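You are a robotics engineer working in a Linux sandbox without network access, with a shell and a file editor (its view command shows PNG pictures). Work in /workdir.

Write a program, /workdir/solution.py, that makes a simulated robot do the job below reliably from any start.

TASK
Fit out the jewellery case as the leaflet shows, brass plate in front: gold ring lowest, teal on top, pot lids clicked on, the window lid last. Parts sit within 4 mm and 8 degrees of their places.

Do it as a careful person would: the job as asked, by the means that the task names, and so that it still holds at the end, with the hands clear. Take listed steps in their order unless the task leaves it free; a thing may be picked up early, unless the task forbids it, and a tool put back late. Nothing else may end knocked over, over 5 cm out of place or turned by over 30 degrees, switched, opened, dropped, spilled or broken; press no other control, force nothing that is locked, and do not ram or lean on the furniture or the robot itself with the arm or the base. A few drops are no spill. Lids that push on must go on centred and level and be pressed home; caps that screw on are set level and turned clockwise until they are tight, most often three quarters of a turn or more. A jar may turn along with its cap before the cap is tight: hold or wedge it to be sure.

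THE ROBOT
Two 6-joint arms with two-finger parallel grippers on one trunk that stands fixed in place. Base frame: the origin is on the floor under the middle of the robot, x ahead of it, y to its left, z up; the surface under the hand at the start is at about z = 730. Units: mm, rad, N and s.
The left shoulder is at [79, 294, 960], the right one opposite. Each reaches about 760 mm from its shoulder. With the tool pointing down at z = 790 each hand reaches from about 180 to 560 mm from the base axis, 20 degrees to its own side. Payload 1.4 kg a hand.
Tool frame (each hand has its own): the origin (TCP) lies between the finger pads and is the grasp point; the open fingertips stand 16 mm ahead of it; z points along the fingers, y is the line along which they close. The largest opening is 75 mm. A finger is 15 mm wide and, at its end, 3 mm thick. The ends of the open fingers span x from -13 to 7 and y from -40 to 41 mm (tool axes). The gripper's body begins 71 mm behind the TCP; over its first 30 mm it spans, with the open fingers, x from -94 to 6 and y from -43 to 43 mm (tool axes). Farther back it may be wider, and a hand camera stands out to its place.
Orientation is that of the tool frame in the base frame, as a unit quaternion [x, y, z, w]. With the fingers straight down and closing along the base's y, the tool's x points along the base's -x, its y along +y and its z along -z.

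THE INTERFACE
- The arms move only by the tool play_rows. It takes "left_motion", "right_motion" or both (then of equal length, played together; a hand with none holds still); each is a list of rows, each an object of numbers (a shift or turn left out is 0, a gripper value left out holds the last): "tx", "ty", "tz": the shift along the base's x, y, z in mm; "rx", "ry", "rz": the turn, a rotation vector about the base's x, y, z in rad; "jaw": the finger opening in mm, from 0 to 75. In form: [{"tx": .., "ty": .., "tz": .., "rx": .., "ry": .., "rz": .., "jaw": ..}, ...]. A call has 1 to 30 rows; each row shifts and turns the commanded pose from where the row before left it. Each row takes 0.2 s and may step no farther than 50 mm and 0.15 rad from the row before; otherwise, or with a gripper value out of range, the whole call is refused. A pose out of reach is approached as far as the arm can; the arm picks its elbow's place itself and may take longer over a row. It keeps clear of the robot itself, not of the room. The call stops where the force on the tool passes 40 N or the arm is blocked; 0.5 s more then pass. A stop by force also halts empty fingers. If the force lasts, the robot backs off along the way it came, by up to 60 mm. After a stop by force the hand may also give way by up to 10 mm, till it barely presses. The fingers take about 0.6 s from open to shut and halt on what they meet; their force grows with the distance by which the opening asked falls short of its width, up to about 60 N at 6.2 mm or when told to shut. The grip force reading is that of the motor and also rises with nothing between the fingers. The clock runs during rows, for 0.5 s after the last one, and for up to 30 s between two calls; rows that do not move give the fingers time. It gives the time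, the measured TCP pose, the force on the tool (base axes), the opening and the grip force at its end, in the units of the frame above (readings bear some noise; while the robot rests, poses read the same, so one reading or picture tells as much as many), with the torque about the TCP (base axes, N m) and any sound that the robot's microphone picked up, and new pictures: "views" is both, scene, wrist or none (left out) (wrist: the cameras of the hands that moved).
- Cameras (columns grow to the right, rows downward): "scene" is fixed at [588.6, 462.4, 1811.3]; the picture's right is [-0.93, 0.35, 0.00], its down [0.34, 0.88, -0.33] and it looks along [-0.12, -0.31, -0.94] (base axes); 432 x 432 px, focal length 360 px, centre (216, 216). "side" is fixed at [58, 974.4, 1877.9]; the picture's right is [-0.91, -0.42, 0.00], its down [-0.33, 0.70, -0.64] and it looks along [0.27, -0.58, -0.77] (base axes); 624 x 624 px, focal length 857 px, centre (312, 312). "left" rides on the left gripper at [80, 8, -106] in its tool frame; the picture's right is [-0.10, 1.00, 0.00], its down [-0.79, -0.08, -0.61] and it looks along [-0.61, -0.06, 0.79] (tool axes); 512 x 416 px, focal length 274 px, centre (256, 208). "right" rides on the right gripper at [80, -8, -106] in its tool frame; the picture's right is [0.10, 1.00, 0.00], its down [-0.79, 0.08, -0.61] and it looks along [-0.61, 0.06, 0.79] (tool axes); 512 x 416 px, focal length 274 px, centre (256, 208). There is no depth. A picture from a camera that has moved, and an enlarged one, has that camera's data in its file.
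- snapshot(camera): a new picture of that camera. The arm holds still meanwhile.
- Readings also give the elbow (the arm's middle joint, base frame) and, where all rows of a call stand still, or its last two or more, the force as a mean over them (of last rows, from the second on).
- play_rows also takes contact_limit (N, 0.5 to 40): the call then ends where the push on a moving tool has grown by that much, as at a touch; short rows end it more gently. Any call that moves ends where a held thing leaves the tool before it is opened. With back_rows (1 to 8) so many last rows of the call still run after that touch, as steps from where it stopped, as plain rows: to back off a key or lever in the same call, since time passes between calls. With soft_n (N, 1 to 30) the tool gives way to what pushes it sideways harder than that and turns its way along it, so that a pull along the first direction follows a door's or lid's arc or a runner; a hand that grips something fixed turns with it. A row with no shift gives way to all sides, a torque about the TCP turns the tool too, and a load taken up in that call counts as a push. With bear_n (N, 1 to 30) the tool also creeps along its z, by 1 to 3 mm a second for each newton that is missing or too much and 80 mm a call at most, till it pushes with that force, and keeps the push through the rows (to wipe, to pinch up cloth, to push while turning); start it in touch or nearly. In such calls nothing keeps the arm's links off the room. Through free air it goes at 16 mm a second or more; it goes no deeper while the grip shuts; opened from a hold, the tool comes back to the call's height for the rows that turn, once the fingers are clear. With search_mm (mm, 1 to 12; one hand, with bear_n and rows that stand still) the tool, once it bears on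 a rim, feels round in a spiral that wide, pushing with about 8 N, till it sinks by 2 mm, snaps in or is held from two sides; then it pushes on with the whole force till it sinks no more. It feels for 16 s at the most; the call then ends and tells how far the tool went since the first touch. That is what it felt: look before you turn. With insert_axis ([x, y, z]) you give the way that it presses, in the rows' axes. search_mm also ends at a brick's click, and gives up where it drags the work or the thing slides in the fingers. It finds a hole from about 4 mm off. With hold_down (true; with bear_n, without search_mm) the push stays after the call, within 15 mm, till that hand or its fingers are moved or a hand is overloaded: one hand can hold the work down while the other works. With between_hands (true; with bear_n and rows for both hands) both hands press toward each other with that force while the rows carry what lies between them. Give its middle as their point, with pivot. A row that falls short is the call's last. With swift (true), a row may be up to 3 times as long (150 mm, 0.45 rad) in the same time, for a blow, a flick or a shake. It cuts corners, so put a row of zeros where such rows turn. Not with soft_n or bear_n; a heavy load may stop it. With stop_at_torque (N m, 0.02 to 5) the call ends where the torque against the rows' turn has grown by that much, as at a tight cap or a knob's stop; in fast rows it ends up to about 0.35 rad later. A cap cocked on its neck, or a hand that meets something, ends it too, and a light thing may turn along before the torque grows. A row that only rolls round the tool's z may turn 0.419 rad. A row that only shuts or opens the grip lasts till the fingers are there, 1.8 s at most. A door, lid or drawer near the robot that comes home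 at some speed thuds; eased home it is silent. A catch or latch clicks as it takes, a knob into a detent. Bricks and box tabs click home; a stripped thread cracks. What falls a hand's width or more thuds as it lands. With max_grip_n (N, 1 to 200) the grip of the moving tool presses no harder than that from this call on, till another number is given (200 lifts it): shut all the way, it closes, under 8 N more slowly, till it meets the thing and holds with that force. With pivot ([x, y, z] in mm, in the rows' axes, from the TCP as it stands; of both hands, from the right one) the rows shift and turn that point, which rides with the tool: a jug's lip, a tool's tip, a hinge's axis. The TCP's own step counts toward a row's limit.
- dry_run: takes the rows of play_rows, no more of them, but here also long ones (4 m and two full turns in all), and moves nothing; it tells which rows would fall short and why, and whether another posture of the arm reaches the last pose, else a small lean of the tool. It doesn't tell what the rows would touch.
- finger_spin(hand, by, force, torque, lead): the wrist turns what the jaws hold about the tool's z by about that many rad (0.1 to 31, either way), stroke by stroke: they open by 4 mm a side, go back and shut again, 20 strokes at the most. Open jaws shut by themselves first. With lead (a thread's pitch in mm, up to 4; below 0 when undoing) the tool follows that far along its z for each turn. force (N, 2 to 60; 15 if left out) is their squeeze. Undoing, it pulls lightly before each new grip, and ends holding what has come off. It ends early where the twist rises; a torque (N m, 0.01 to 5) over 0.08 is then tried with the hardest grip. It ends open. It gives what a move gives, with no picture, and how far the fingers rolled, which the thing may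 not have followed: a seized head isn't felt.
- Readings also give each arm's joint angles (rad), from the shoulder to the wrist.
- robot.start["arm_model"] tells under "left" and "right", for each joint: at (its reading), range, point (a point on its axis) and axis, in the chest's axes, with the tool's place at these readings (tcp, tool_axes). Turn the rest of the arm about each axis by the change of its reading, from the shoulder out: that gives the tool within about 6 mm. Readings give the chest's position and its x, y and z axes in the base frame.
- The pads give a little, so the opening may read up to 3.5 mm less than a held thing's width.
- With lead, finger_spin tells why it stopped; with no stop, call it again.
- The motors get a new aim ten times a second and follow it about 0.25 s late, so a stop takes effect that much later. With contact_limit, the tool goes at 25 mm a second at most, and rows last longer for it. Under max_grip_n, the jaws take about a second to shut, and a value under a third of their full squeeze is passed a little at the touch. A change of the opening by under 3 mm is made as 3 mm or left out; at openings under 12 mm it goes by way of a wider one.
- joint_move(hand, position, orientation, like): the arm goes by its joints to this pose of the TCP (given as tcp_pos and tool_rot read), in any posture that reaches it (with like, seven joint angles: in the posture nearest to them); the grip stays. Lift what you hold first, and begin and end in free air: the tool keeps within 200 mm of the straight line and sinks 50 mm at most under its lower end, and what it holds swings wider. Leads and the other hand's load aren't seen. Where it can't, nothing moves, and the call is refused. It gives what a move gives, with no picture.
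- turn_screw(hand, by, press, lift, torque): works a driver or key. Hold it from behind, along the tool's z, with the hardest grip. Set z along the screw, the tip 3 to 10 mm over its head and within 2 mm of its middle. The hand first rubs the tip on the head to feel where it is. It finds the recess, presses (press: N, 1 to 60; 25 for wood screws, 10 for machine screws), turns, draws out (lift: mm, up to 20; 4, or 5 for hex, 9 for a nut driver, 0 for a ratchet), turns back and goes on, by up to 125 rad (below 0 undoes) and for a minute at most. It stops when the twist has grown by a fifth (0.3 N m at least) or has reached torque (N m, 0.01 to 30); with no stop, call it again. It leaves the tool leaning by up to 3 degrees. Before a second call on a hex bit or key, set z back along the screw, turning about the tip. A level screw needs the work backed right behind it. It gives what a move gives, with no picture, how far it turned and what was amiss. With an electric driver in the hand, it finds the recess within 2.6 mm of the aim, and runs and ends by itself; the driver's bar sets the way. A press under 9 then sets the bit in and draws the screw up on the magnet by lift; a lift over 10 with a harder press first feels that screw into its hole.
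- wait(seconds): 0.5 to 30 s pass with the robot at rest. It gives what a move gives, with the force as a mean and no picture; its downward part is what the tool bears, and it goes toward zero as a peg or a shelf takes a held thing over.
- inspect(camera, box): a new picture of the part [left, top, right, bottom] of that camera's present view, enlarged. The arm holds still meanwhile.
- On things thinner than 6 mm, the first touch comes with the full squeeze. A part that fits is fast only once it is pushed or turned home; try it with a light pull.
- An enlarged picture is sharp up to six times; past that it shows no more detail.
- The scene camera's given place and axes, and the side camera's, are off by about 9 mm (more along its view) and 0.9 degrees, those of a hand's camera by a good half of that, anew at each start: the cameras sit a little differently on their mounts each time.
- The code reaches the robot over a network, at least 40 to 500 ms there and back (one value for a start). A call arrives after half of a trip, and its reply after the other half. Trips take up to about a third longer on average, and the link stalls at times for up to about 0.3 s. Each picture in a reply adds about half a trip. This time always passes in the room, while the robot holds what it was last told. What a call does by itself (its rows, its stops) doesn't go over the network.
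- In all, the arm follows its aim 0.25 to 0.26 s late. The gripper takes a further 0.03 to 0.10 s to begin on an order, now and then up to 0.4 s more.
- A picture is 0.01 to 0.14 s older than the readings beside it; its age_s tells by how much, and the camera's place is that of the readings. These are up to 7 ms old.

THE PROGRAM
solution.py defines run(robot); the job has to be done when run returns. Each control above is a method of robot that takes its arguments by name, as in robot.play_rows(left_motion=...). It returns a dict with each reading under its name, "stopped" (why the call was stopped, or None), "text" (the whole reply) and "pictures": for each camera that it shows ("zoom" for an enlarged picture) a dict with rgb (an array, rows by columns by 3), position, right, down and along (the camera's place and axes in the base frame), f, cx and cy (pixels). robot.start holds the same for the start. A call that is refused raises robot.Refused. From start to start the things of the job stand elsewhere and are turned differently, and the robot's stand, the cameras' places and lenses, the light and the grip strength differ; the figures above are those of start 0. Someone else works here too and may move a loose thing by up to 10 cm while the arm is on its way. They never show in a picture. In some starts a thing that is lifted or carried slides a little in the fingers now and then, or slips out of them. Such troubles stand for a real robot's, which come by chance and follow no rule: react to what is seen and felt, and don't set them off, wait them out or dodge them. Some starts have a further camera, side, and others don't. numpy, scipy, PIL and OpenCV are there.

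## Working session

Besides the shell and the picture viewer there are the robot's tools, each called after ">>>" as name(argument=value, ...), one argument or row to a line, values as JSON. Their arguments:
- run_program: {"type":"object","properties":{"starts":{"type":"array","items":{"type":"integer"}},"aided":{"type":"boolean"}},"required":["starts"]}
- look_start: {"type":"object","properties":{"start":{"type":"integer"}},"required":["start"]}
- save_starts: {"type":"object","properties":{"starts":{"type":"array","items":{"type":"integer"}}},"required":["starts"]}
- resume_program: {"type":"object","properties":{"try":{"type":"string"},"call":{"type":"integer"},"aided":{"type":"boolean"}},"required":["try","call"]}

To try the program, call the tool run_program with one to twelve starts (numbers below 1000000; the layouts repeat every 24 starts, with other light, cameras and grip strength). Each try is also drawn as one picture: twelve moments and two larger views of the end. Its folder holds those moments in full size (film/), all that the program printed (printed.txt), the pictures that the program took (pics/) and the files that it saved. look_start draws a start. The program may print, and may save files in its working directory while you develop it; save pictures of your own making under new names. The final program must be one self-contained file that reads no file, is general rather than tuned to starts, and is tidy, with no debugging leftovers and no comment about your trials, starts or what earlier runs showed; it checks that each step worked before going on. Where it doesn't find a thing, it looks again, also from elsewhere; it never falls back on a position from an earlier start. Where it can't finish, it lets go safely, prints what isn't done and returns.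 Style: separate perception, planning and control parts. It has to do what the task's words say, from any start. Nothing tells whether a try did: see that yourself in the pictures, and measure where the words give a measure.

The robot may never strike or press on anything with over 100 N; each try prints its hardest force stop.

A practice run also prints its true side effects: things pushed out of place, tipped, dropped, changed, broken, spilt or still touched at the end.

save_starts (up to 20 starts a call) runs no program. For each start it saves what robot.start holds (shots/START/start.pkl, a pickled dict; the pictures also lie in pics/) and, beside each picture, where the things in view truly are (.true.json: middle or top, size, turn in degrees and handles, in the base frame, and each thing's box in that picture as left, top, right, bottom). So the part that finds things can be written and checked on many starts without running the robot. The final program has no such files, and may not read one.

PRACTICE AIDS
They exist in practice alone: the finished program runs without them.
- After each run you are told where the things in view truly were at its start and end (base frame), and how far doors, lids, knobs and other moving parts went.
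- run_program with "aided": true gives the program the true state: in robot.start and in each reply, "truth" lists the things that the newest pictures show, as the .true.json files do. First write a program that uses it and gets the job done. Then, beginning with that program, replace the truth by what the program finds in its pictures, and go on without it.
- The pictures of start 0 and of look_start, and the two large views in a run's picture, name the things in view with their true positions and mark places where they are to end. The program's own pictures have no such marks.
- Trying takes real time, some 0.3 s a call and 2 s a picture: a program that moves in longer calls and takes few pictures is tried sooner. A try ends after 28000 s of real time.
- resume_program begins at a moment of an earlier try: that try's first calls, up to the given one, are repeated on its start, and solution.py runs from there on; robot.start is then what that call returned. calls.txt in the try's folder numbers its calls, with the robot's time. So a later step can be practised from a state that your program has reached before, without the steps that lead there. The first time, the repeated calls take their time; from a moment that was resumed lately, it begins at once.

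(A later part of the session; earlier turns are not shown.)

```bash
cd /workdir; cat src/20_arm.py src/22_calib.py src/50_plan.py
```

```text
# ============================================================================ models of the arms

JOINTS = [0, 1, 3, 4, 5, 6]


def _spin(axis, angles):
    """Rotation matrices about one coordinate axis for an array of angles."""
    i, j = (axis + 1) % 3, (axis + 2) % 3
    out = np.zeros(np.shape(angles) + (3, 3))
    out[..., axis, axis] = 1
    out[..., i, i] = out[..., j, j] = np.cos(angles)
    out[..., j, i] = np.sin(angles)
    out[..., i, j] = -out[..., j, i]
    return out


class Kinematics:
    """A yaw joint, three pitch joints, a side joint and a roll joint, solved in closed form.

    Angles are counted right-handed from the pose with arm and tool pointing straight up.
    """

    ZERO = np.array([0, 0, 0, 0, np.pi / 2, 0])

    def __init__(self, start, side):
        model = start['arm_model'][side]
        points = np.array(model['point'])[JOINTS] + np.round(start['chest position'])
        axes = unit(np.array(model['axis'])[JOINTS])
        motion, at, along = np.eye(4), [], []
        for point, axis, angle in zip(points, axes, self.ZERO - np.array(model['at'])[JOINTS]):
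            at.append(apply(motion, point))
            along.append(motion[:3, :3] @ axis)
            motion = motion @ turn(axis * angle, point)
        tcp = apply(motion, model['tcp'] + np.round(start['chest position']))
        wrist = np.r_[at[5][:2], at[4][2]]
        self.signs = np.sign(np.sum(along * np.array([Z, Y, Y, Y, X, Z]), axis=1))
        self.limits = np.sort(self.angles(np.array(model['range']).T), axis=0)
        self.base = np.r_[at[0][:2], at[1][2]]
        self.links = np.diff([self.base, at[1], at[2], at[3], wrist, tcp], axis=0) * [1, 0, 1]
        self.straight = -np.arctan2(self.links[2, 0], self.links[2, 2])

    def angles(self, readings):
        return (np.asarray(readings)[..., JOINTS] - self.ZERO) * self.signs

    def chain(self, q):
        """The tool pose, a point on each joint axis, and the axes."""
        rotation, point, points, axes = np.eye(3), self.base, [], []
        for axis, angle, link in zip((2, 1, 1, 1, 0, 2), q, (0, 1, 2, 3, None, 4)):
            points.append(point)
            axes.append(rotation[:, axis])
            rotation = rotation @ _spin(axis, angle)
            if link is not None:
                point = point + rotation @ self.links[link]
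        return frame(rotation, point), np.array(points), np.array(axes)

    def pose(self, q):
        return self.chain(q)[0]

    def jacobian(self, q, point=None):
        pose, points, axes = self.chain(q)
        point = pose[:3, 3] if point is None else point
        return np.vstack([np.cross(axes, point - points).T, axes.T])

    def solve(self, poses):
        """Elbow-up joint angles for one pose or many, and how far they are from any limit."""
        rotation = poses[..., :3, :3]
        wrist = poses[..., :3, 3] - rotation @ self.links[4] - self.base
        heading = np.arctan2(wrist[..., 1], wrist[..., 0])
        local = _spin(2, -heading) @ rotation
        pitch = np.arctan2(local[..., 0, 2], local[..., 2, 2]) % (2 * np.pi)
        out = np.hypot(wrist[..., 0], wrist[..., 1]) - self.links[0, 0] - self.links[3, 2] * np.sin(pitch)
        up = wrist[..., 2] - self.links[3, 2] * np.cos(pitch)
        upper, fore = norm(self.links[1]), norm(self.links[2])
        cosine = (out ** 2 + up ** 2 - upper ** 2 - fore ** 2) / (2 * upper * fore)
        bend = np.arccos(np.clip(cosine, -1, 1))
        shoulder = np.arctan2(out, up) - np.arctan2(fore * np.sin(bend), upper + fore * np.cos(bend))
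        elbow = bend + self.straight
        q = np.stack([heading, shoulder, elbow, pitch - shoulder - elbow,
                      -np.arcsin(np.clip(local[..., 1, 2], -1, 1)),
                      np.arctan2(local[..., 1, 0], local[..., 1, 1])], -1)
        room = np.minimum(q - self.limits[0], self.limits[1] - q).min(-1)
        return q, np.minimum(room, np.where(cosine < 1, bend - 0.2, 0.8 - cosine))

    def confined(self, q):
        """The nearest joint angles that the arm can be told to take."""
        low = self.limits[0].copy()
        low[2] = self.straight + 0.1
        return np.clip(q, low + 0.005, self.limits[1] - 0.005)

    def limbs(self, q):
        """Balls, as centre and radius, that cover the arm and its hand."""
        pose, points, _ = self.chain(q)
        spine = np.vstack([np.linspace(a, b, 7) for a, b in itertools.pairwise(points[1:5])])
        return np.vstack([np.c_[spine, np.full(len(spine), 50)], np.pad(apply(pose, Gripper(75).skin()[::5]), ((0, 0), (0, 1)), constant_values=8)])

    def weight_torques(self, q):
        """Roughly what the arm's own weight puts on each joint, in N m."""
        pose, points, axes = self.chain(q)
        masses = [(1.3, points[1:3].mean(0), 2), (1.0, points[2:4].mean(0), 3), (0.6, points[3:5].mean(0), 4),
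                  (0.25, apply(pose, [-44, 0, -130]), 5), (0.7, apply(pose, [-40, 0, -80]), 6)]
        torques = np.zeros(6)
        for mass, centre, carriers in masses:
            lever = centre - points[:carriers]
            torques[:carriers] += 0.00981 * mass * (lever[:, 0] * axes[:carriers, 1] - lever[:, 1] * axes[:carriers, 0])
        return torques

    def motor_angles(self, reply, side):
        """The joint readings, sharpened by the finer readings of the tool and the elbow."""
        q = self.angles(reply[f'{side}_joint angles'])
        tool = frame(Rotation.from_quat(reply[f'{side}_tool_rot']).as_matrix(), reply[f'{side}_tcp_pos'])
        pose, points, _ = self.chain(q)
        rows = np.vstack([self.jacobian(q), self.jacobian(q, points[2])[:3] * [1, 1, 0, 0, 0, 0], np.eye(6)])
        misses = np.r_[difference(tool, pose), reply[f'{side}_elbow'] - points[2], np.zeros(6)]
        noise = np.repeat([0.12, 0.0009, 0.15, 0.0006], [3, 3, 3, 6])
        return q + np.linalg.lstsq(rows / noise[:, None], misses / noise, rcond=None)[0]


Sighting = namedtuple('Sighting', 'motor slack camera information')


class Calibration:
    """Where an arm's links and camera truly are, given what its motors read.

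    Each joint has an offset, gives under the arm's weight, and has play; the camera sits a
    little off its place. All of these are fitted to sightings of the case and of the fingers.
    """

    MEAN = np.array([[0] * 6, [0, 1.5e-3, 1.5e-3, 4e-3, 4e-3, 0], [3.2e-3, 1.5e-3, 1e-3, 1e-3, 3e-3, 1.7e-3], [0] * 6])
    SPREAD = np.array([[0.02, 0.02, 0.02, 0.05, 0.05, 0.05], [1e-6, 1e-3, 1.5e-3, 8e-3, 8e-3, 1e-6], [1e-3] * 6,
                       [4, 4, 4, 0.006, 0.006, 0.006]])

    def __init__(self, kinematics, start, side):
        picture = start['pictures'][side]
        axes = Rotation.from_matrix(np.array([picture['right'], picture['down'], picture['along']]).T)
        self.kinematics = kinematics
        self.nominal = inverse(kinematics.pose(kinematics.motor_angles(start, side))) @ frame(axes.as_matrix(), picture['position'])
        self.case_sightings, self.finger_sightings = [], []
        self.adopt(np.zeros(self.MEAN.size))

    def adopt(self, deviations):
        self.deviations = deviations
        self.offset, self.flex, self.play, seat = self.MEAN + self.SPREAD * deviations.reshape(self.MEAN.shape)
        self.mount = nudged(self.nominal, seat)

    def bias(self, q):
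        return self.offset + self.flex * self.kinematics.weight_torques(q)

    def links(self, motor, slack):
        """The links' angles; slack tells, from -1 to 1, where in its play each motor stands."""
        return motor + self.bias(motor) - self.play * slack

    def misses(self, case):
        """How far each sighting is from what this calibration predicts, in standard deviations."""
        out = []
        for sighting in self.case_sightings:
            camera = self.kinematics.pose(self.links(sighting.motor, sighting.slack)) @ self.mount
            out.append(sighting.information @ difference(inverse(case) @ camera @ inverse(sighting.camera), np.eye(4)))
        for sighting in self.finger_sightings:
            out.append(sighting.information @ difference(self.mount @ inverse(sighting.camera), np.eye(4)))
        return np.array(out).reshape(-1, 6)


def sighting_of(hand, view, fit, sigmas):
    """The camera's pose in the frame of a fitted shape, weighted for the fit and for further noise."""
    axes = np.kron(np.eye(2), fit.pose[:3, :3])
    spread = np.linalg.inv(axes.T @ fit.information @ axes + belief([30] * 3 + [0.2] * 3)) + np.diag(np.square(sigmas))
    weight = np.linalg.cholesky(np.linalg.inv(spread)).T
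    return Sighting(hand.motor, hand.slack, inverse(fit.pose) @ view.camera, weight)


def calibrate(calibrations, case):
    """Fit the arms' calibrations and the level case's pose to all sightings; gives that pose."""
    def unpack(x):
        for calibration, deviations in zip(calibrations, x[4:].reshape(len(calibrations), -1)):
            calibration.adopt(deviations)
        return standing(*x[:3], x[3] / 100)

    def residuals(x):
        pose = unpack(x)
        misses = np.vstack([calibration.misses(pose) for calibration in calibrations])
        softened = misses / (1 + np.sum(misses ** 2, axis=1, keepdims=True) / 60) ** 0.25
        return np.r_[softened.ravel(), x[4:], (x[2] - MAT) / 2]

    guess = np.r_[case[:3, 3], 100 * yaw_of(case), np.ravel([calibration.deviations for calibration in calibrations])]
    return unpack(least_squares(residuals, guess, max_nfev=8, ftol=1e-4).x)


class Friction:
    """How far each motor's aim must lead it for the joint to move; learnt from every free move."""

    # Per joint: lead in the direction of travel, steady sag, and the growth of both with the load.
    MEAN = np.array([[5, 0, 0, 0], [25, -4, 2, -1], [17, 0, 0, 0], [21, -2, 0, 0], [16, 0, 0, 0], [15, 0, 0, 0]]) / 1e3
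    SPREAD = np.array([[2, 1.5, 0.1, 0.1], [5, 6, 1.2, 1.2], [4, 5, 0.1, 0.1], [4, 3, 5, 5], [4, 2, 0.1, 0.1], [3, 2, 0.1, 0.1]]) / 1e3
    NOISE = np.array([2, 4, 5, 4, 2, 2.5]) / 1e3
    USUAL_LOAD = np.array([0, 10, 5.3, 0.3, 0, 0])

    def __init__(self, kinematics):
        self.kinematics = kinematics
        self.terms = self.MEAN.copy()
        self.spread = np.array([np.diag(row ** 2) for row in self.SPREAD])

    def _features(self, q, direction):
        load = self.kinematics.weight_torques(q) - self.USUAL_LOAD
        return np.c_[direction, np.ones(6), direction * load, load]

    def lead(self, q, direction):
        return np.sum(self.terms * self._features(q, direction), axis=1)

    def learn(self, q, direction, lead):
        for joint, features in enumerate(self._features(q, direction)):
            if direction[joint]:
                gain = self.spread[joint] @ features
                variance = features @ gain + self.NOISE[joint] ** 2
                surprise = np.clip(lead[joint] - features @ self.terms[joint], *(2 * np.sqrt(variance) * np.array([-1, 1])))
                self.terms[joint] += gain * surprise / variance
                self.spread[joint] += np.diag(self.SPREAD[joint] ** 2) / 300 - np.outer(gain, gain) / variance



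# ============================================================================ planning

CRUISE = MAT + 74
Move = namedtuple('Move', 'hand grasp start opening release halt cost')


def bearing(hand, point):
    way = point - hand.kinematics.base
    return np.arctan2(way[1], way[0])


def view_poses(hand, point, distances, leans, scene, floor=CRUISE):
    """Safe postures in which the camera sees a point clear of the fingers: joint angles and cameras."""
    axes = np.array([tool_axes(yaw + bearing(hand, point), lean, side) for yaw, lean, side in grid(span(1.5, 0.375), leans, span(0.4, 0.4))])
    ahead = np.array([distance * unit(np.array([0, -above, 1])) for distance, above in grid(distances, [0.25, 0.42])])
    poses = np.repeat(axes, len(ahead), axis=0)
    poses[:, :3, 3] = point - apply(axes @ hand.calibration.mount, ahead).reshape(-1, 3)
    q, room = hand.kinematics.solve(poses)
    poses, q = poses[room > 0.14], q[room > 0.14]
    skin = apply(poses, Gripper(75).skin()[::2])
    safe = (skin[..., 2].min(1) > floor) & (skin[..., 0].min(1) > 90) & (scene.leaflet_room(skin).min(1) > 25)
    return q[safe], poses[safe] @ hand.calibration.mount


def sight(cameras, spots):
    """How well each camera shows each spot beyond its fingers, and the direction in which it sees it."""
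    way = spots - cameras[:, None, :3, 3]
    x, y, z = np.moveaxis(way @ cameras[:, :3, :3], -1, 0)
    framed = (np.abs(x) < 0.8 * z) & (y > -0.66 * z) & (y < -0.16 * z)
    return framed * np.abs(unit(way)[..., 2]) ** 1.5 * np.minimum(300 / norm(way, axis=-1), 1.3), unit(way)


def lookout(hand, scene, spots, known=(), floor=CRUISE + 10):
    """The posture that adds most to what the known views show of some spots, and how much it adds."""
    options = [view_poses(hand, spot, [220, 290, 370, 460], np.arange(-0.45, 0.8, 0.2), scene, floor) for spot in spots[::len(spots) // 9 + 1]]
    q, cameras = map(np.concatenate, zip(*options))
    if not len(q):
        return None, 0.0
    gain, directions = sight(cameras, spots)
    for view in known:
        quality, direction = sight(view.camera[None], spots)
        alike = np.exp(-(norm(directions - direction, axis=-1) / 0.35) ** 2)
        gain *= 1 - np.minimum(quality / 0.6, 1) * (0.6 + 0.4 * alike)
    gain = gain.mean(1) / (1 + 0.04 * np.abs(q - hand.q).sum(1))
    return q[gain.argmax()], gain.max()


def clearance(limbs, others):
    return (norm(limbs[:, None, :3] - others[:, :3], axis=-1) - limbs[:, None, 3] - others[:, 3]).min()


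def watch_post(helper, hand, scene, part, pose):
    """A posture, clear of the working hand, from which the helper best sees what that hand's camera cannot of a held part."""
    tool, middle = pose @ hand.grasp.pose, apply(pose, part.shape.core.mean(0))
    working = np.vstack([hand.kinematics.limbs(q) for q in (hand.q, hand.kinematics.solve(shift(-30 * Z) @ tool)[0])])
    q, cameras = view_poses(helper, middle, [270, 330, 400, 480], np.arange(-0.1, 1.1, 0.15), scene, CRUISE + 5)
    way = unit(cameras[:, :3, 3] - middle)
    merit = (0.25 + np.abs(way @ tool[:3, 1])) * np.minimum(way[:, 2] / 0.5, 1) / norm(cameras[:, :3, 3] - middle, axis=1) ** 0.5
    core = apply(pose, part.shape.core)
    blockers = [Body(Gripper(hand.gap), tool), Body(CASE, scene.case)]
    options = []
    for k in np.argsort(-merit):
        if clearance(helper.kinematics.limbs(q[k]), working) > 55:
            view = View(helper.robot.start['pictures'][helper.side], cameras[k], [Body(Gripper(75), helper.kinematics.pose(q[k]))])
            options.append((merit[k] * view.sees(core, blockers, 15).mean(), k))
            if len(options) == 40:
                break
    for _, k in sorted(options, reverse=True):
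        path = helper.kinematics.solve(np.array(route(helper, helper.kinematics.pose(q[k]), scene)))[0]
        if min(clearance(helper.kinematics.limbs(each), working) for each in path) > 45:
            return q[k]
    return None


def calibration_tour(hand, scene, count):
    """Postures that differ as much as they can and all show the case from safely above."""
    options = view_poses(hand, apply(scene.case, [0, 0, 30]), [230, 300, 380], [-0.15, 0.1, 0.35, 0.6], scene, MAT + 120)[0]
    chosen, scale = [hand.q], np.array([1, 1.5, 1.2, 1.2, 2, 0.6])
    while len(chosen) <= count:
        chosen.append(options[norm((options[:, None] - chosen) * scale, axis=2).min(1).argmax()])
    tour, rest = chosen[:1], chosen[1:]
    while rest:
        tour.append(rest.pop(int(np.argmin(np.abs(np.array(rest) - tour[-1]).max(1)))))
    return tour[1:]


def straight(start, goal):
    """Poses along the straight way from one pose to another."""
    step = difference(goal, start)
    count = int(max(norm(step[:3]) / 8, norm(step[3:]) / 0.05)) + 1
    return [nudged(start, step * (k + 1) / count) for k in range(count)]


def route(hand, goal, scene, load=np.zeros((0, 3))):
    """Poses along a way to the goal: up, across at a safe height and clear of the leaflet, and down."""
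    points = np.vstack([Gripper(75).skin(), load])
    first, last = hover_over(hand.pose, load), hover_over(goal, load)
    ends = [hand.kinematics.confined(hand.kinematics.solve(pose)[0]) for pose in (first, last)]
    across = np.array([hover_over(hand.kinematics.pose(q), load) for q in np.linspace(*ends, 25)[1:-1]])
    ramp = np.minimum(np.arange(1, 24), np.arange(23, 0, -1)).clip(0, 4) / 4
    for _ in range(4):
        lack = np.maximum(30 * ramp - scene.leaflet_room(apply(across, points)).min(1), 0)
        across[:, 0, 3] -= np.maximum(lack, gaussian_filter1d(1.5 * lack, 2.5) * ramp)
    return straight(hand.pose, first) + list(across) + [last] + straight(last, goal)


def posture_costs(hand, tools):
    """How awkward it is for an arm to hold its tool at each pose and to lift it from there."""
    q, room = hand.kinematics.solve(tools)
    room = np.minimum(room, hand.kinematics.solve(shift(Z * 70) @ tools)[1] + 0.05)
    slant = np.arccos(np.clip(-tools[..., 2, 2], -1, 1))
    cost = 1.5 * slant ** 2 + 40 * np.maximum(0.35 - room, 0) ** 2 + 0.1 * q[..., 5] ** 2 + 0.5 * q[..., 4] ** 2
    return np.where((room > 0.03) & (slant < 1.1), cost, np.inf)


def crowding_costs(tools, opening, scene, part, ground):
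    """How nearly the hand, opened so far, touches other things at each tool pose."""
    skin = Gripper(opening).skin()
    margin = np.interp(skin[:, 2], [-70, -20], [5, 0])
    points = apply(tools, skin)
    above = (points[..., 2] - ground - margin).min(1)
    cost = np.where(above > -0.5, 0.1 * np.maximum(3 - above, 0) ** 2, np.inf)
    leaflet = scene.leaflet_room(points).min(1)
    cost += np.where(leaflet > 3, 0.004 * np.maximum(25 - leaflet, 0) ** 2, np.inf)
    row, column = np.nonzero((points[..., 2] < MAT + 70) & np.isfinite(cost)[:, None])
    points = points[row, column]
    for body in scene.bodies(but=part):
        wanted = 4.0 if Body(CASE, scene.case).distance(body.pose[None, :3, 3], 60)[0] < 45 else 10.0
        near = np.flatnonzero(np.abs(points[:, :2] - body.pose[:2, 3]).max(1) < norm(body.high[:2]) + 16)
        room = np.full(len(tools), wanted)
        np.minimum.at(room, row[near], body.distance(points[near], 16) - margin[column[near]])
        cost += np.where(room > 0.05 * wanted, 4 * (1 - room / wanted) ** 2, np.inf)
    return cost


def release_opening(width):
    return min(max(width + 4, 13), 75)


def pick_openings(width):
    """Openings with which to come down on a thing, each with its cost."""
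    return [(min(width + 20, 75), 0.0), (min(width + 10, 75), 1.0), (release_opening(width), 3.0)]


def grasp_table(hand, scene, part, grasps, variants, openings, ground):
    """For each grasp of a part its least cost over some (pose, cost) variants, with that pose and opening."""
    poses = np.array([pose @ twin for pose, _ in variants for twin in part.kind.twins])
    tools = poses[:, None] @ np.array([grasp.pose for grasp in grasps])
    base = posture_costs(hand, tools) + np.repeat([cost for _, cost in variants], len(part.kind.twins))[:, None]
    widths = np.array([grasp.width for grasp in grasps])
    cost, chosen = np.full(base.shape, np.inf), np.zeros(base.shape)
    for width in np.unique(widths):
        for opening, extra in openings(width):
            todo = (base + extra < cost.min(0)) & (widths == width)
            if todo.any():
                fresh = np.full(base.shape, np.inf)
                fresh[todo] = base[todo] + extra + crowding_costs(tools[todo], opening, scene, part, ground)
                cost, chosen = np.minimum(cost, fresh), np.where(fresh < cost, opening, chosen)
    best, columns = cost.argmin(0), np.arange(len(grasps))
    return cost[best, columns], poses[best], chosen[best, columns]


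def lowest(shape, pose):
    return apply(pose, shape.hull)[:, 2].min()


def pick_variants(part):
    """The part's pose, and for light loose blocks also poses into which closing fingers will ease it."""
    variants = [(part.pose, 0.0)]
    if part.kind in (ROLL, PILLOW) and not part.inside:
        centre = apply(part.pose, [0, 0, 18])
        variants += [(turn(Z * angle * DEG, centre) @ part.pose, 0.22 * abs(angle)) for angle in (10, -10, 20, -20)]
        if tilt_of(part.pose) < 0.5:
            variants += [(part.pose @ turn(X * angle * DEG, 20 * Z), 0.25 * abs(angle)) for angle in (8, -8, 14, -14)]
    return variants


def halts(hands, scene, part):
    """Roomy spots on the mat where a part can be put down for a new grasp: handy for both arms, or for one."""
    spots = apply(scene.table, grid(np.arange(-185, 90, 15), np.arange(-410, 420, 15), [0]))
    spots[:, 2] = MAT
    room = np.min([body.distance(spots + Z * height, 90) for body in scene.bodies(but=part) for height in (6, 20)], axis=0)
    room -= norm(part.shape.hull[:, :2], axis=1).max()
    reaches = [norm(spots[:, :2] - hand.kinematics.base[:2], axis=1) for hand in hands]
    chosen = []
    for reach in [np.maximum(*reaches)] * 3 + reaches:
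        cost = np.where(room > 8, np.abs(reach - 420) / 30 - np.minimum(room, 35) / 15, np.inf)
        if np.isfinite(cost.min()):
            chosen.append(spots[cost.argmin()])
            room[norm(spots - chosen[-1], axis=1) < 50] = 0
    return chosen


def destination(scene, part):
    """Where a part belongs now: in the case, and in line with the parts that it goes onto or between."""
    place = part.place.copy()
    if part.onto:
        place[:2, 3] = np.mean([apply(inverse(scene.case) @ other.pose, 28 * Z)[:2] for other in part.onto], axis=0)
    return scene.case @ place


def nearest_twin(kind, pose, near):
    """Of the poses that look the same as this one, that which is turned least from another."""
    if kind.round:
        return pose @ turn(Z * yaw_of(inverse(pose) @ near))
    return min(pose @ kind.twins, key=lambda twin: norm(difference(twin, near)[3:]))


def hover_over(tool, load=np.zeros((0, 3))):
    """The tool pose raised until the hand and its load are clear of everything on the table."""
    return shift(Z * max(0, CRUISE - apply(tool, np.vstack([Gripper(75).skin(), load]))[:, 2].min())) @ tool


def order_by_reach(hands, scene):
    """Within the leaflet's step for the soft parts and the post, take the near ones first: they are in the way of the far."""
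    slots = [k for k, part in enumerate(scene.parts) if part.kind in (POST, PILLOW, ROLL)]
    places = [part.place for part in scene.parts if part.kind is ROLL]
    ordered = sorted((scene.parts[k] for k in slots), key=lambda part: min(norm(part.pose[:3, 3] - hand.kinematics.base) for hand in hands))
    for k, part in zip(slots, ordered):
        scene.parts[k], part.place = part, places.pop(0) if part.kind is ROLL else part.place
    rolls = [part for part in ordered if part.kind is ROLL]
    rolls[-1].onto = rolls[:-1]


def find_blocker(hands, scene, part):
    """The loose part without which an arm could take this one, if there is any."""
    loose = [other for other in scene.parts if other is not part and not other.inside and other.kind.radius < 50 and other.pose is not None]
    loose.sort(key=lambda other: norm(other.pose[:3, 3] - part.pose[:3, 3]))
    trial = copy.copy(scene)
    for count, other in enumerate(loose[:5], 1):
        trial.parts = [each for each in scene.parts if each not in loose[:count]]
        if plan_move(hands, trial, part):
            return other
    return None


def plan_move(hands, scene, part, holder=None, aside=False):
    """The next move on the cheapest way of a part to its place: straight there, or to a halt for a new grasp.

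    If a hand holds the part already, the move goes on from the grip that it has. A part that is only to be
    put aside goes to a halt. Gives None where there is no way.
    """
    def tables(variants, openings, ground):
        return [np.array(column) for column in zip(*(grasp_table(hand, scene, part, grasps, variants, openings, ground) for hand in hands))]

    def releasing(width):
        return [(release_opening(width), 0.0)]

    grasps = part.kind.grasps + ([holder.grasp] if holder else [])
    goal, own = destination(scene, part), np.array([grasp.cost for grasp in grasps])
    pick, starts, openings = tables(pick_variants(part), pick_openings, lowest(part.shape, part.pose))
    if holder:
        pick[:] = np.inf
        pick[hands.index(holder), -1] = 0
    onward, releases, _ = tables([(goal @ pose, cost) for pose, cost in part.kind.releases], releasing, MAT)
    halting = np.zeros(onward.shape, bool)
    if not np.isfinite(pick.min()):
        return None
    if aside or (pick + own + onward).min() > onward.min() + 4.5:
        rests = part.kind.rests if part.kind is ROLL and tilt_of(part.pose) > 0.5 else part.kind.rests[:1]
        tipped = UPRIGHT + (rocked((0, 10.5, 0), (12, 20), 0.1) if len(rests) > 1 else [])
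        stops = []
        for spot, rest in itertools.product(halts(hands, scene, part), rests):
            upright = tilt_of(rest) < 0.1
            for yaw in [0] if part.kind.round else np.arange(0, 180 if upright else 360, 30) * DEG:
                pose = standing(*spot, yaw) @ rest
                put = tables([(pose @ change, cost) for change, cost in (tipped if upright else UPRIGHT)], releasing, MAT)
                stops.append((put, tables([(pose, 0.0)], pick_openings, MAT)[0]))
        for _ in rests:
            known = np.zeros(onward.shape) if aside else onward.copy()
            onward[aside] = np.inf
            for (put, poses, _), again in stops:
                via = put + 3 + (again + own + known).min()
                better = via < onward
                onward[better], releases[better], halting[better] = via[better], poses[better], True
    total = pick + own + onward
    best = np.unravel_index(total.argmin(), total.shape)
    if not np.isfinite(total[best]):
        return None
    return Move(hands[best[0]], grasps[best[1]], inverse(part.pose) @ starts[best], openings[best],
                releases[best] if halting[best] else inverse(goal) @ releases[best], halting[best], total[best])
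```

```bash
cd /workdir; cat src/30_view.py src/40_survey.py
```

```text
# ============================================================================ perception

Outline = namedtuple('Outline', 'points pixels normals index')
Fit = namedtuple('Fit', 'pose support count information')

OPPONENT = np.array([[0.33, 0.34, 0.33], [0.8, -0.8, 0], [0.35, 0.35, -0.7]], np.float32)

# Hue in degrees, how far it may be off, and the ranges of saturation and of brightness.
COLOURS = {'pink': (-27, 17, (0.22, 0.85), (0.15, 2)), 'blue': (226, 20, (0.36, 2), (0.1, 2)),
           'red': (0, 12, (0.38, 2), (0.08, 2)), 'green': (150, 26, (0.3, 2), (0.08, 2)),
           'gold': (42, 20, (0.3, 2), (0.05, 2)), 'teal': (188, 20, (0.3, 2), (0.1, 2)),
           'white': (0, 999, (-1, 0.22), (0.45, 2)), 'silver': (0, 999, (-1, 0.27), (-1, 2)),
           'black': (0, 999, (-1, 0.4), (-1, 0.52)), 'pine': (41, 22, (0.15, 2), (0.2, 2)),
           'walnut': (13, 16, (0.22, 2), (0.08, 2))}


def _edge_weight(contrast):
    return contrast ** 2 / (contrast ** 2 + 0.05 ** 2)


class View:
    """One picture, the pose of its camera, and the hands that are in its foreground."""

    def __init__(self, picture, camera, hands=()):
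        self.rgb, self.camera, self.hands = picture['rgb'], camera, list(hands)
        self.focal, self.centre = picture['f'], np.array([picture['cx'], picture['cy']]) - 0.5
        self.size = np.array(self.rgb.shape[1::-1])
        self.channels = self.rgb.astype(np.float32) @ OPPONENT.T
        self._edge_maps, self._colour_maps = {}, {}

    def project(self, points):
        local = apply(inverse(self.camera), points)
        return self.focal * local[..., :2] / np.maximum(local[..., 2:], 1.0) + self.centre

    def sees(self, points, others=(), border=5):
        """Which points are in the picture and not hidden by the hands or other bodies."""
        pixels = self.project(points)
        seen = ((pixels > border) & (pixels < self.size - border - 1)).all(-1)
        for body in [*others, *self.hands]:
            seen[seen] = ~body.hides(points[seen], self.camera[:3, 3])
        return seen

    def move(self, motion):
        """Correct the place of the camera and of the hands."""
        self.camera, self.hands = motion @ self.camera, [Body(hand.shape, motion @ hand.pose) for hand in self.hands]

    def scale(self, points):
        """Pixels to the mm at these points."""
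        return self.focal / norm(points - self.camera[:3, 3], axis=-1)

    def likeness(self, colour, points):
        """How well the picture matches a named colour at each point, from 0 to 1."""
        if colour not in self._colour_maps:
            hue, *levels = cv2.split(cv2.cvtColor(self.rgb.astype(np.float32) / 255, cv2.COLOR_RGB2HSV))
            middle, spread, *ranges = COLOURS[colour]
            match = np.exp(-(wrap(hue - middle, 360) / spread) ** 4)
            for level, (low, high) in zip(levels, ranges):
                match *= np.clip(np.minimum(level - low, high - level) / 0.12 + 0.5, 0, 1)
            self._colour_maps[colour] = np.pad(match[1:-1, 1:-1], 1)
        column, row = np.moveaxis(self.project(points).round().clip(0, self.size - 1).astype(int), -1, 0)
        return self._colour_maps[colour][row, column]

    def outline(self, shape, pose, others=(), spacing=4.0):
        """Evenly spread points on the edges that a shape would show at a pose."""
        spine, along, radius = apply(pose, shape.ridges[:, :3]), shape.ridges[:, 3:6] @ pose[:3, :3].T, shape.ridges[:, 6:]
        index = np.r_[np.arange(len(spine)), np.flatnonzero(radius)]
        sign = np.where(np.arange(len(index)) < len(spine), 1, -1)[:, None]
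        spine, along, radius = spine[index], along[index], radius[index]
        sight = self.camera[:3, 3] - spine
        across = np.cross(sight, along)
        sine = np.minimum(radius / (norm(across, axis=1, keepdims=True) + 1e-9), 1)
        points = spine + radius * (sign * unit(across) * np.sqrt(1 - sine ** 2) + np.cross(along, unit(across)) * sine)
        pixels = self.project(points)
        heading = unit(self.project(points + 0.1 * along) - pixels)
        cells = pixels // spacing @ [4, 4000] + np.arctan2(heading[:, 1], heading[:, 0]) % np.pi // 0.8
        keep = np.flatnonzero(norm(across, axis=1) > 0.2 * norm(sight, axis=1))
        keep = keep[self.sees(points[keep], [Body(shape, pose), *others])]
        keep = keep[np.unique(cells[keep], return_index=True)[1]]
        return Outline(points[keep], pixels[keep], heading[keep, ::-1] * [-1, 1], index[keep])

    def edges_near(self, pixels, normals, reach):
        """The four clearest edges on a line through each pixel: their offsets and weights."""
        steps = np.arange(-reach - 3, reach + 3.01, 0.5)
        profile = 0
        for aside in (-1.5, 0, 1.5):
            at = (pixels + aside * normals[:, ::-1] * [-1, 1])[:, None] + steps[:, None] * normals[:, None]
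            profile += cv2.remap(self.channels, at.astype(np.float32), None, cv2.INTER_CUBIC,
                                 borderMode=cv2.BORDER_REPLICATE) / 3
        slope = 2 * norm(gaussian_filter1d(profile, 1.2, axis=1, order=1), axis=2)
        contrast = slope / (gaussian_filter1d(profile[..., 0], 3, axis=1) + 25)
        peaks = np.zeros(slope.shape, bool)
        peaks[:, 5:-5] = (slope[:, 5:-5] >= slope[:, 4:-6]) & (slope[:, 5:-5] > slope[:, 6:-4])
        contrast *= peaks & (contrast > 0.015)
        row, best = np.arange(len(slope))[:, None], np.argsort(-contrast, axis=1)[:, :4].clip(1, len(steps) - 2)
        before, top, after = (slope[row, best + k] for k in (-1, 0, 1))
        fraction = ((before - after) / np.minimum(before - 2 * top + after, -1e-6)).clip(-1, 1)
        return steps[best] + fraction / 4, _edge_weight(contrast[row, best])

    def sensitivity(self, points, normals, pivot):
        """How far outline points move along their normals when the body is nudged about a pivot."""
        local = apply(inverse(self.camera), points)
        depth = local[:, 2:]
        pull = np.c_[normals, -np.sum(normals * local[:, :2], axis=1, keepdims=True) / depth] * self.focal / depth
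        pull = pull @ self.camera[:3, :3].T
        return np.c_[pull, np.cross(points - pivot, pull)]

    def edge_maps(self, blur):
        """For eight directions, how clearly an edge faces that way at each pixel."""
        if blur not in self._edge_maps:
            smooth = cv2.GaussianBlur(self.channels, (0, 0), blur)
            dx, dy = cv2.Sobel(smooth, -1, 1, 0) / 8, cv2.Sobel(smooth, -1, 0, 1) / 8
            slopes = np.array([norm(dx * np.cos(a) + dy * np.sin(a), axis=2) for a in np.arange(8) * np.pi / 8])
            clear = np.tanh((slopes - np.roll(slopes, 4, axis=0)) * blur / (smooth[..., 0] + 25) / 0.07)
            clear[:, [0, -1]] = clear[:, :, [0, -1]] = 0
            self._edge_maps[blur] = np.maximum(clear, -0.3).astype(np.float32)
        return self._edge_maps[blur]

    def match(self, outline, offsets, blur):
        """How well the outline lies on edges when it is shifted by each of the offsets."""
        points = apply(inverse(self.camera), outline.points).astype(np.float32)
        moves = (offsets @ self.camera[:3, :3]).astype(np.float32)
        scale = np.float32(self.focal) / np.maximum(points[:, 2] + moves[:, 2:], 1)
        column, row = (np.clip((points[:, k] + moves[:, k, None]) * scale + np.float32(self.centre[k] + 0.5),
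                               0, int(self.size[k] - 1)).astype(np.int32) for k in (0, 1))
        direction = (np.arctan2(outline.normals[:, 1], outline.normals[:, 0]) * 8 / np.pi).round().astype(int) % 8
        return self.edge_maps(blur)[direction, row, column].sum(1)


def belief(sigmas, pose=np.eye(4)):
    """The information matrix of a pose that is known to within sigmas along and about the axes of a frame."""
    axes = np.kron(np.eye(2), pose[:3, :3])
    return axes @ np.diag(np.array(sigmas, float) ** -2) @ axes.T


def refine(views, shape, pose, prior, others=(), expected=None, reaches=(7, 4, 3, 2.5)):
    """Pull a shape's outline onto the edges in some pictures, held toward the expected pose by a prior.

    The reaches tell how many pixels away an edge is sought in each round.
    """
    expected = pose if expected is None else expected
    for reach in reaches:
        outlines = [(view, view.outline(shape, pose, others)) for view in views]
        pieces = [(*view.edges_near(outline.pixels, outline.normals, reach), view.sensitivity(outline.points, outline.normals, pose[:3, 3]))
                  for view, outline in outlines if len(outline.points) >= 8]
        if not pieces:
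            return Fit(pose, 0.0, 0, np.zeros((6, 6)))
        offsets, weights, rows = map(np.vstack, zip(*pieces))
        sigma, step, back = reach / 2 - 0.55, np.zeros(6), difference(expected, pose)
        for _ in range(8):
            agreement = weights * np.exp(-0.5 * ((offsets - (rows @ step)[:, None]) / sigma) ** 2)
            share = agreement / (agreement.sum(1, keepdims=True) + 0.15)
            information = rows.T @ (rows * share.sum(1, keepdims=True)) / (2 * sigma) ** 2
            step = np.linalg.solve(information + prior, rows.T @ (share * offsets).sum(1) / (2 * sigma) ** 2 + prior @ back)
        pose = nudged(pose, step)
    return Fit(pose, agreement.max(1).mean(), len(rows), information)


def sweep(views, shape, poses, offsets, step, others=(), keep=3):
    """The best few distinct combinations of the given poses and of offsets that are a step apart, with their scores."""
    found = []
    for pose in poses:
        outlines = [view.outline(shape, pose, others, spacing=5.0) for view in views]
        scores = sum(view.match(outline, offsets, max(1.5, round(0.9 * step * view.scale(pose[:3, 3])))) for view, outline in zip(views, outlines))
        scores /= sum(len(outline.points) for outline in outlines) + 12
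        for _ in range(keep):
            best = scores.argmax()
            found.append((scores[best], shift(offsets[best]) @ pose))
            scores[norm(offsets - offsets[best], axis=1) < 3 * step] = -1
    return sorted(found, key=lambda item: -item[0])[:keep]


def settle(views, shape, poses, offsets, step, prior, others=(), keep=3):
    """Fits of a shape, refined from the likeliest of the given poses and offsets."""
    found = sweep(views, shape, poses, offsets, step, others, keep)
    pixels = step * max(view.scale(poses[0][:3, 3]) for view in views)
    reaches = [reach for reach in (16, 10, 6) if reach < 4 * pixels] + [4, 3, 2.5]
    return [refine(views, shape, pose, prior, others, reaches=reaches) for score, pose in found if score >= found[0][0] - 0.15 * abs(found[0][0])]

def find_fingers(view, hand):
    """The fit of the open fingers in the hand's own picture."""
    shape, tool = Gripper(hand.gap).edges(), hand.pose
    bare = View(hand.picture, view.camera)
    offsets = grid(span(9, 1), span(9, 1), span(12, 3)) @ view.camera[:3, :3].T
    scores = bare.match(bare.outline(shape, tool), offsets, 1.5)
    prior = belief([5, 5, 5, 0.008, 0.008, 0.008])
    return refine([bare], shape, shift(offsets[scores.argmax()]) @ tool, prior, expected=tool)


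def find_case(view, guess, reach, swing):
    """The fit of the empty case near a guess, in a picture whose camera may be some degrees off."""
    tile = min(reach, 60)
    poses = [shift([x, y, 0]) @ guess @ turn(Z * yaw)
             for x, y in grid(*[span(reach, 2 * tile)] * 2) for yaw in span(swing, 0.05)]
    found = sweep([view], CASE, poses, grid(span(tile, 3), span(tile, 3), [0]), 3, keep=6)
    prior = belief([40, 40, 25, 0.1, 0.1, 0.1])
    fits = [refine([view], CASE, pose, prior, reaches=(12, 9, 6, 4, 3, 2.5)) for _, pose in found]
    return max(fits, key=lambda fit: fit.support * fit.count / (fit.count + 60))



def appraise(view, part, fit, others):
    """How surely a fitted pose is that of the part, by its edges and its colour, from 0 to 1."""
    core = apply(fit.pose, part.shape.core)
    seen = view.sees(core, others, border=1)
    if seen.sum() < 5:
        return 0.0
    colour = view.likeness(part.colour, core[seen]).mean()
    return fit.support * fit.count / (fit.count + 8) * min(1.0, colour / 0.7)


def locate(view, part, guess, reach, others, swing=0.0):
    """The best fit of a part that rests within so many mm and rad of a guess, and its score."""
    scale, size = view.scale(guess[:3, 3]), part.kind.radius
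    step = max(1.5 / scale, reach / 14)
    centre = apply(guess, part.shape.core.mean(0))
    poses = [turn(Z * yaw, centre) @ guess for yaw in span(swing * (not part.kind.round or tilt_of(guess) > 0.15), 2.5 * step / size)]
    prior = belief([10, 10, 4, part.kind.wobble, part.kind.wobble, 0.15])
    fits = settle([view], part.shape, poses, grid(span(reach, step), span(reach, step), span(4, 4)), step, prior, others)
    return max(((appraise(view, part, fit, others), fit) for fit in fits), key=lambda item: item[0])


def view_worth(views, points, others):
    """How well each view shows each group of points."""
    return np.array([view.sees(points.reshape(-1, 3), others).reshape(points.shape[:2]).mean(1) ** 3 * view.scale(points.mean(1))
                     for view in views])


def hunches(views, part, area, swing, others):
    """Poses, best first, at which edges and colour suggest a part in an area (pose, half sizes) of the table."""
    kind, (middle, halves) = part.kind, area
    tile, step = np.clip(kind.radius, 40, 100), np.clip(kind.radius / 15, 2, 4)
    spots = apply(middle, grid(span(halves[0] + tile / 2, tile), span(halves[1] + tile / 2, tile), [0]))
    worth = view_worth(views, spots[:, None] + grid(span(tile / 2, tile / 2), span(tile / 2, tile / 2), [15]), others)
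    yaws = span(swing, min(2.5 * step / kind.radius, 0.6))
    attitudes = np.array([standing(0, 0, 0, yaw_of(middle) + yaw) @ rest for rest in kind.rests for yaw in yaws
                          if tilt_of(rest) > 0.1 or abs(yaw) <= np.pi / len(kind.twins)])
    cores = apply(attitudes, part.shape.core[:24])
    coarse, fine = (grid(span(tile / 2, each), span(tile / 2, each), [0]) for each in (min(10, kind.radius / 3), step))
    found = []
    for spot, worths in zip(spots, worth.T):
        for view in [views[k] for k in np.argsort(-worths)[:2] if worths[k] > 0.2]:
            if view.likeness(part.colour, spot + coarse + cores[0, :4, None]).max() < 0.5:
                continue
            colours = view.likeness(part.colour, spot + cores[:, None] + coarse[:, None]).mean(2).max(1)
            for k in np.flatnonzero(colours > max(0.4, 0.8 * colours.max())):
                outline = view.outline(part.shape, shift(spot) @ attitudes[k], spacing=5.0)
                scores = (view.match(outline, fine, max(1, round(step * view.scale(spot)))) / (len(outline.points) + 12)
                          * np.minimum(view.likeness(part.colour, spot + cores[k] + fine[:, None]).mean(1) / 0.7, 1))
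                found.append((scores.max(), shift(spot + fine[scores.argmax()]) @ attitudes[k]))
    return [pose for score, pose in sorted(found, key=lambda item: -item[0]) if score > 0.1]


def overlap(part, pose, bodies):
    """The share of a part at a pose that would be inside other bodies."""
    core = apply(pose, part.shape.core)
    return max([np.mean(body.distance(core, 2) < 0.5) for body in bodies], default=0)


def candidates(views, part, area, swing, others, count):
    """Scores and poses of the likeliest finds of a part, each tested in the views that show it best."""
    tried, found = [], []
    for pose in hunches(views, part, area, swing, others):
        rivals = [other for other in tried if norm(apply(other, part.shape.core.mean(0)) - apply(pose, part.shape.core.mean(0))) < 20]
        if len(tried) >= count or len(rivals) >= len(part.kind.rests) or any(abs(tilt_of(other) - tilt_of(pose)) < 0.5 for other in rivals):
            continue
        tried.append(pose)
        worths = view_worth(views, apply(pose, part.shape.core[None, :30]), others)[:, 0]
        best = [k for k in np.argsort(-worths)[:3] if worths[k] > max(0.2, 0.4 * worths.max())]
        results = [locate(views[k], part, pose, 10, others, 3 / part.kind.radius) for k in best]
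        if results:
            scores = np.array([score for score, _ in results])
            found.append(((scores.max() + scores.mean()) / 2, results[(scores * worths[best] ** 0.3).argmax()][1].pose))
    return found


def find_parts(views, scene, parts, area, swing=np.pi):
    """Give those of the parts a pose that the views show in an area of the table; returns the others."""
    for part in parts:
        part.pose = None
    others, finds = [Body(CASE, scene.case)], []
    for _, alike in itertools.groupby(parts, lambda part: (part.kind, part.colour)):
        alike = list(alike)
        finds += [(score, pose, alike) for score, pose in candidates(views, alike[0], area, swing, others, 2 + 2 * len(alike) * len(alike[0].kind.rests))]
    for score, pose, alike in sorted(finds, key=lambda item: -item[0]):
        if alike: log('  find', alike[0].name, round(score * 100), pose[:3, 3], round(tilt_of(pose) / DEG)) #dev
        if alike and score > 0.42 and overlap(alike[0], pose, scene.bodies()) < 0.2 and not scene.within_case(pose):
            alike.pop(0).pose = pose
    return [part for part in parts if part.pose is None]


def fit_case(views, scene, others=(), but=None, reach=12):
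    """The fit of the case with its contents, within so many mm of where it was last seen."""
    shape, prior = scene.filled_case(but), belief([8, 8, 6, 0.015, 0.015, 0.03])
    poses = [scene.case @ turn(Z * yaw) for yaw in span(reach / 400, 0.03)]
    fits = settle(views[:1], shape, poses, grid(span(reach, 1.5), span(reach, 1.5), span(min(reach, 6), 3)), 1.5, prior, others, keep=2)
    best = max(fits, key=lambda fit: fit.support)
    return refine(views, shape, best.pose, prior, others, reaches=(3.5, 2.5)) if len(views) > 1 else best


def fit_load(views, part, tool, guess, others, slide):
    """The fit of a held part that may have slid by some mm between the pads, and its score."""
    poses = [turn(tool[:3, 1] * angle, tool[:3, 3]) @ guess for angle in span(slide / 35, 2.0 / part.kind.radius)]
    prior = belief([2.5, 0.5, 2.5, 0.015, 0.06, 0.02], tool)
    fits = [refine(views, part.shape, guess, prior, others, reaches=(6, 4, 3, 2.5))]
    fits += settle(views, part.shape, poses, grid(span(slide, 1), [0], span(slide, 1)) @ tool[:3, :3].T, 1, prior, others, keep=2)
    best = int(np.argmax([fit.support + 0.02 * (fit is fits[0]) for fit in fits]))
    return max(appraise(view, part, fits[best], others) for view in views), fits[best]
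```

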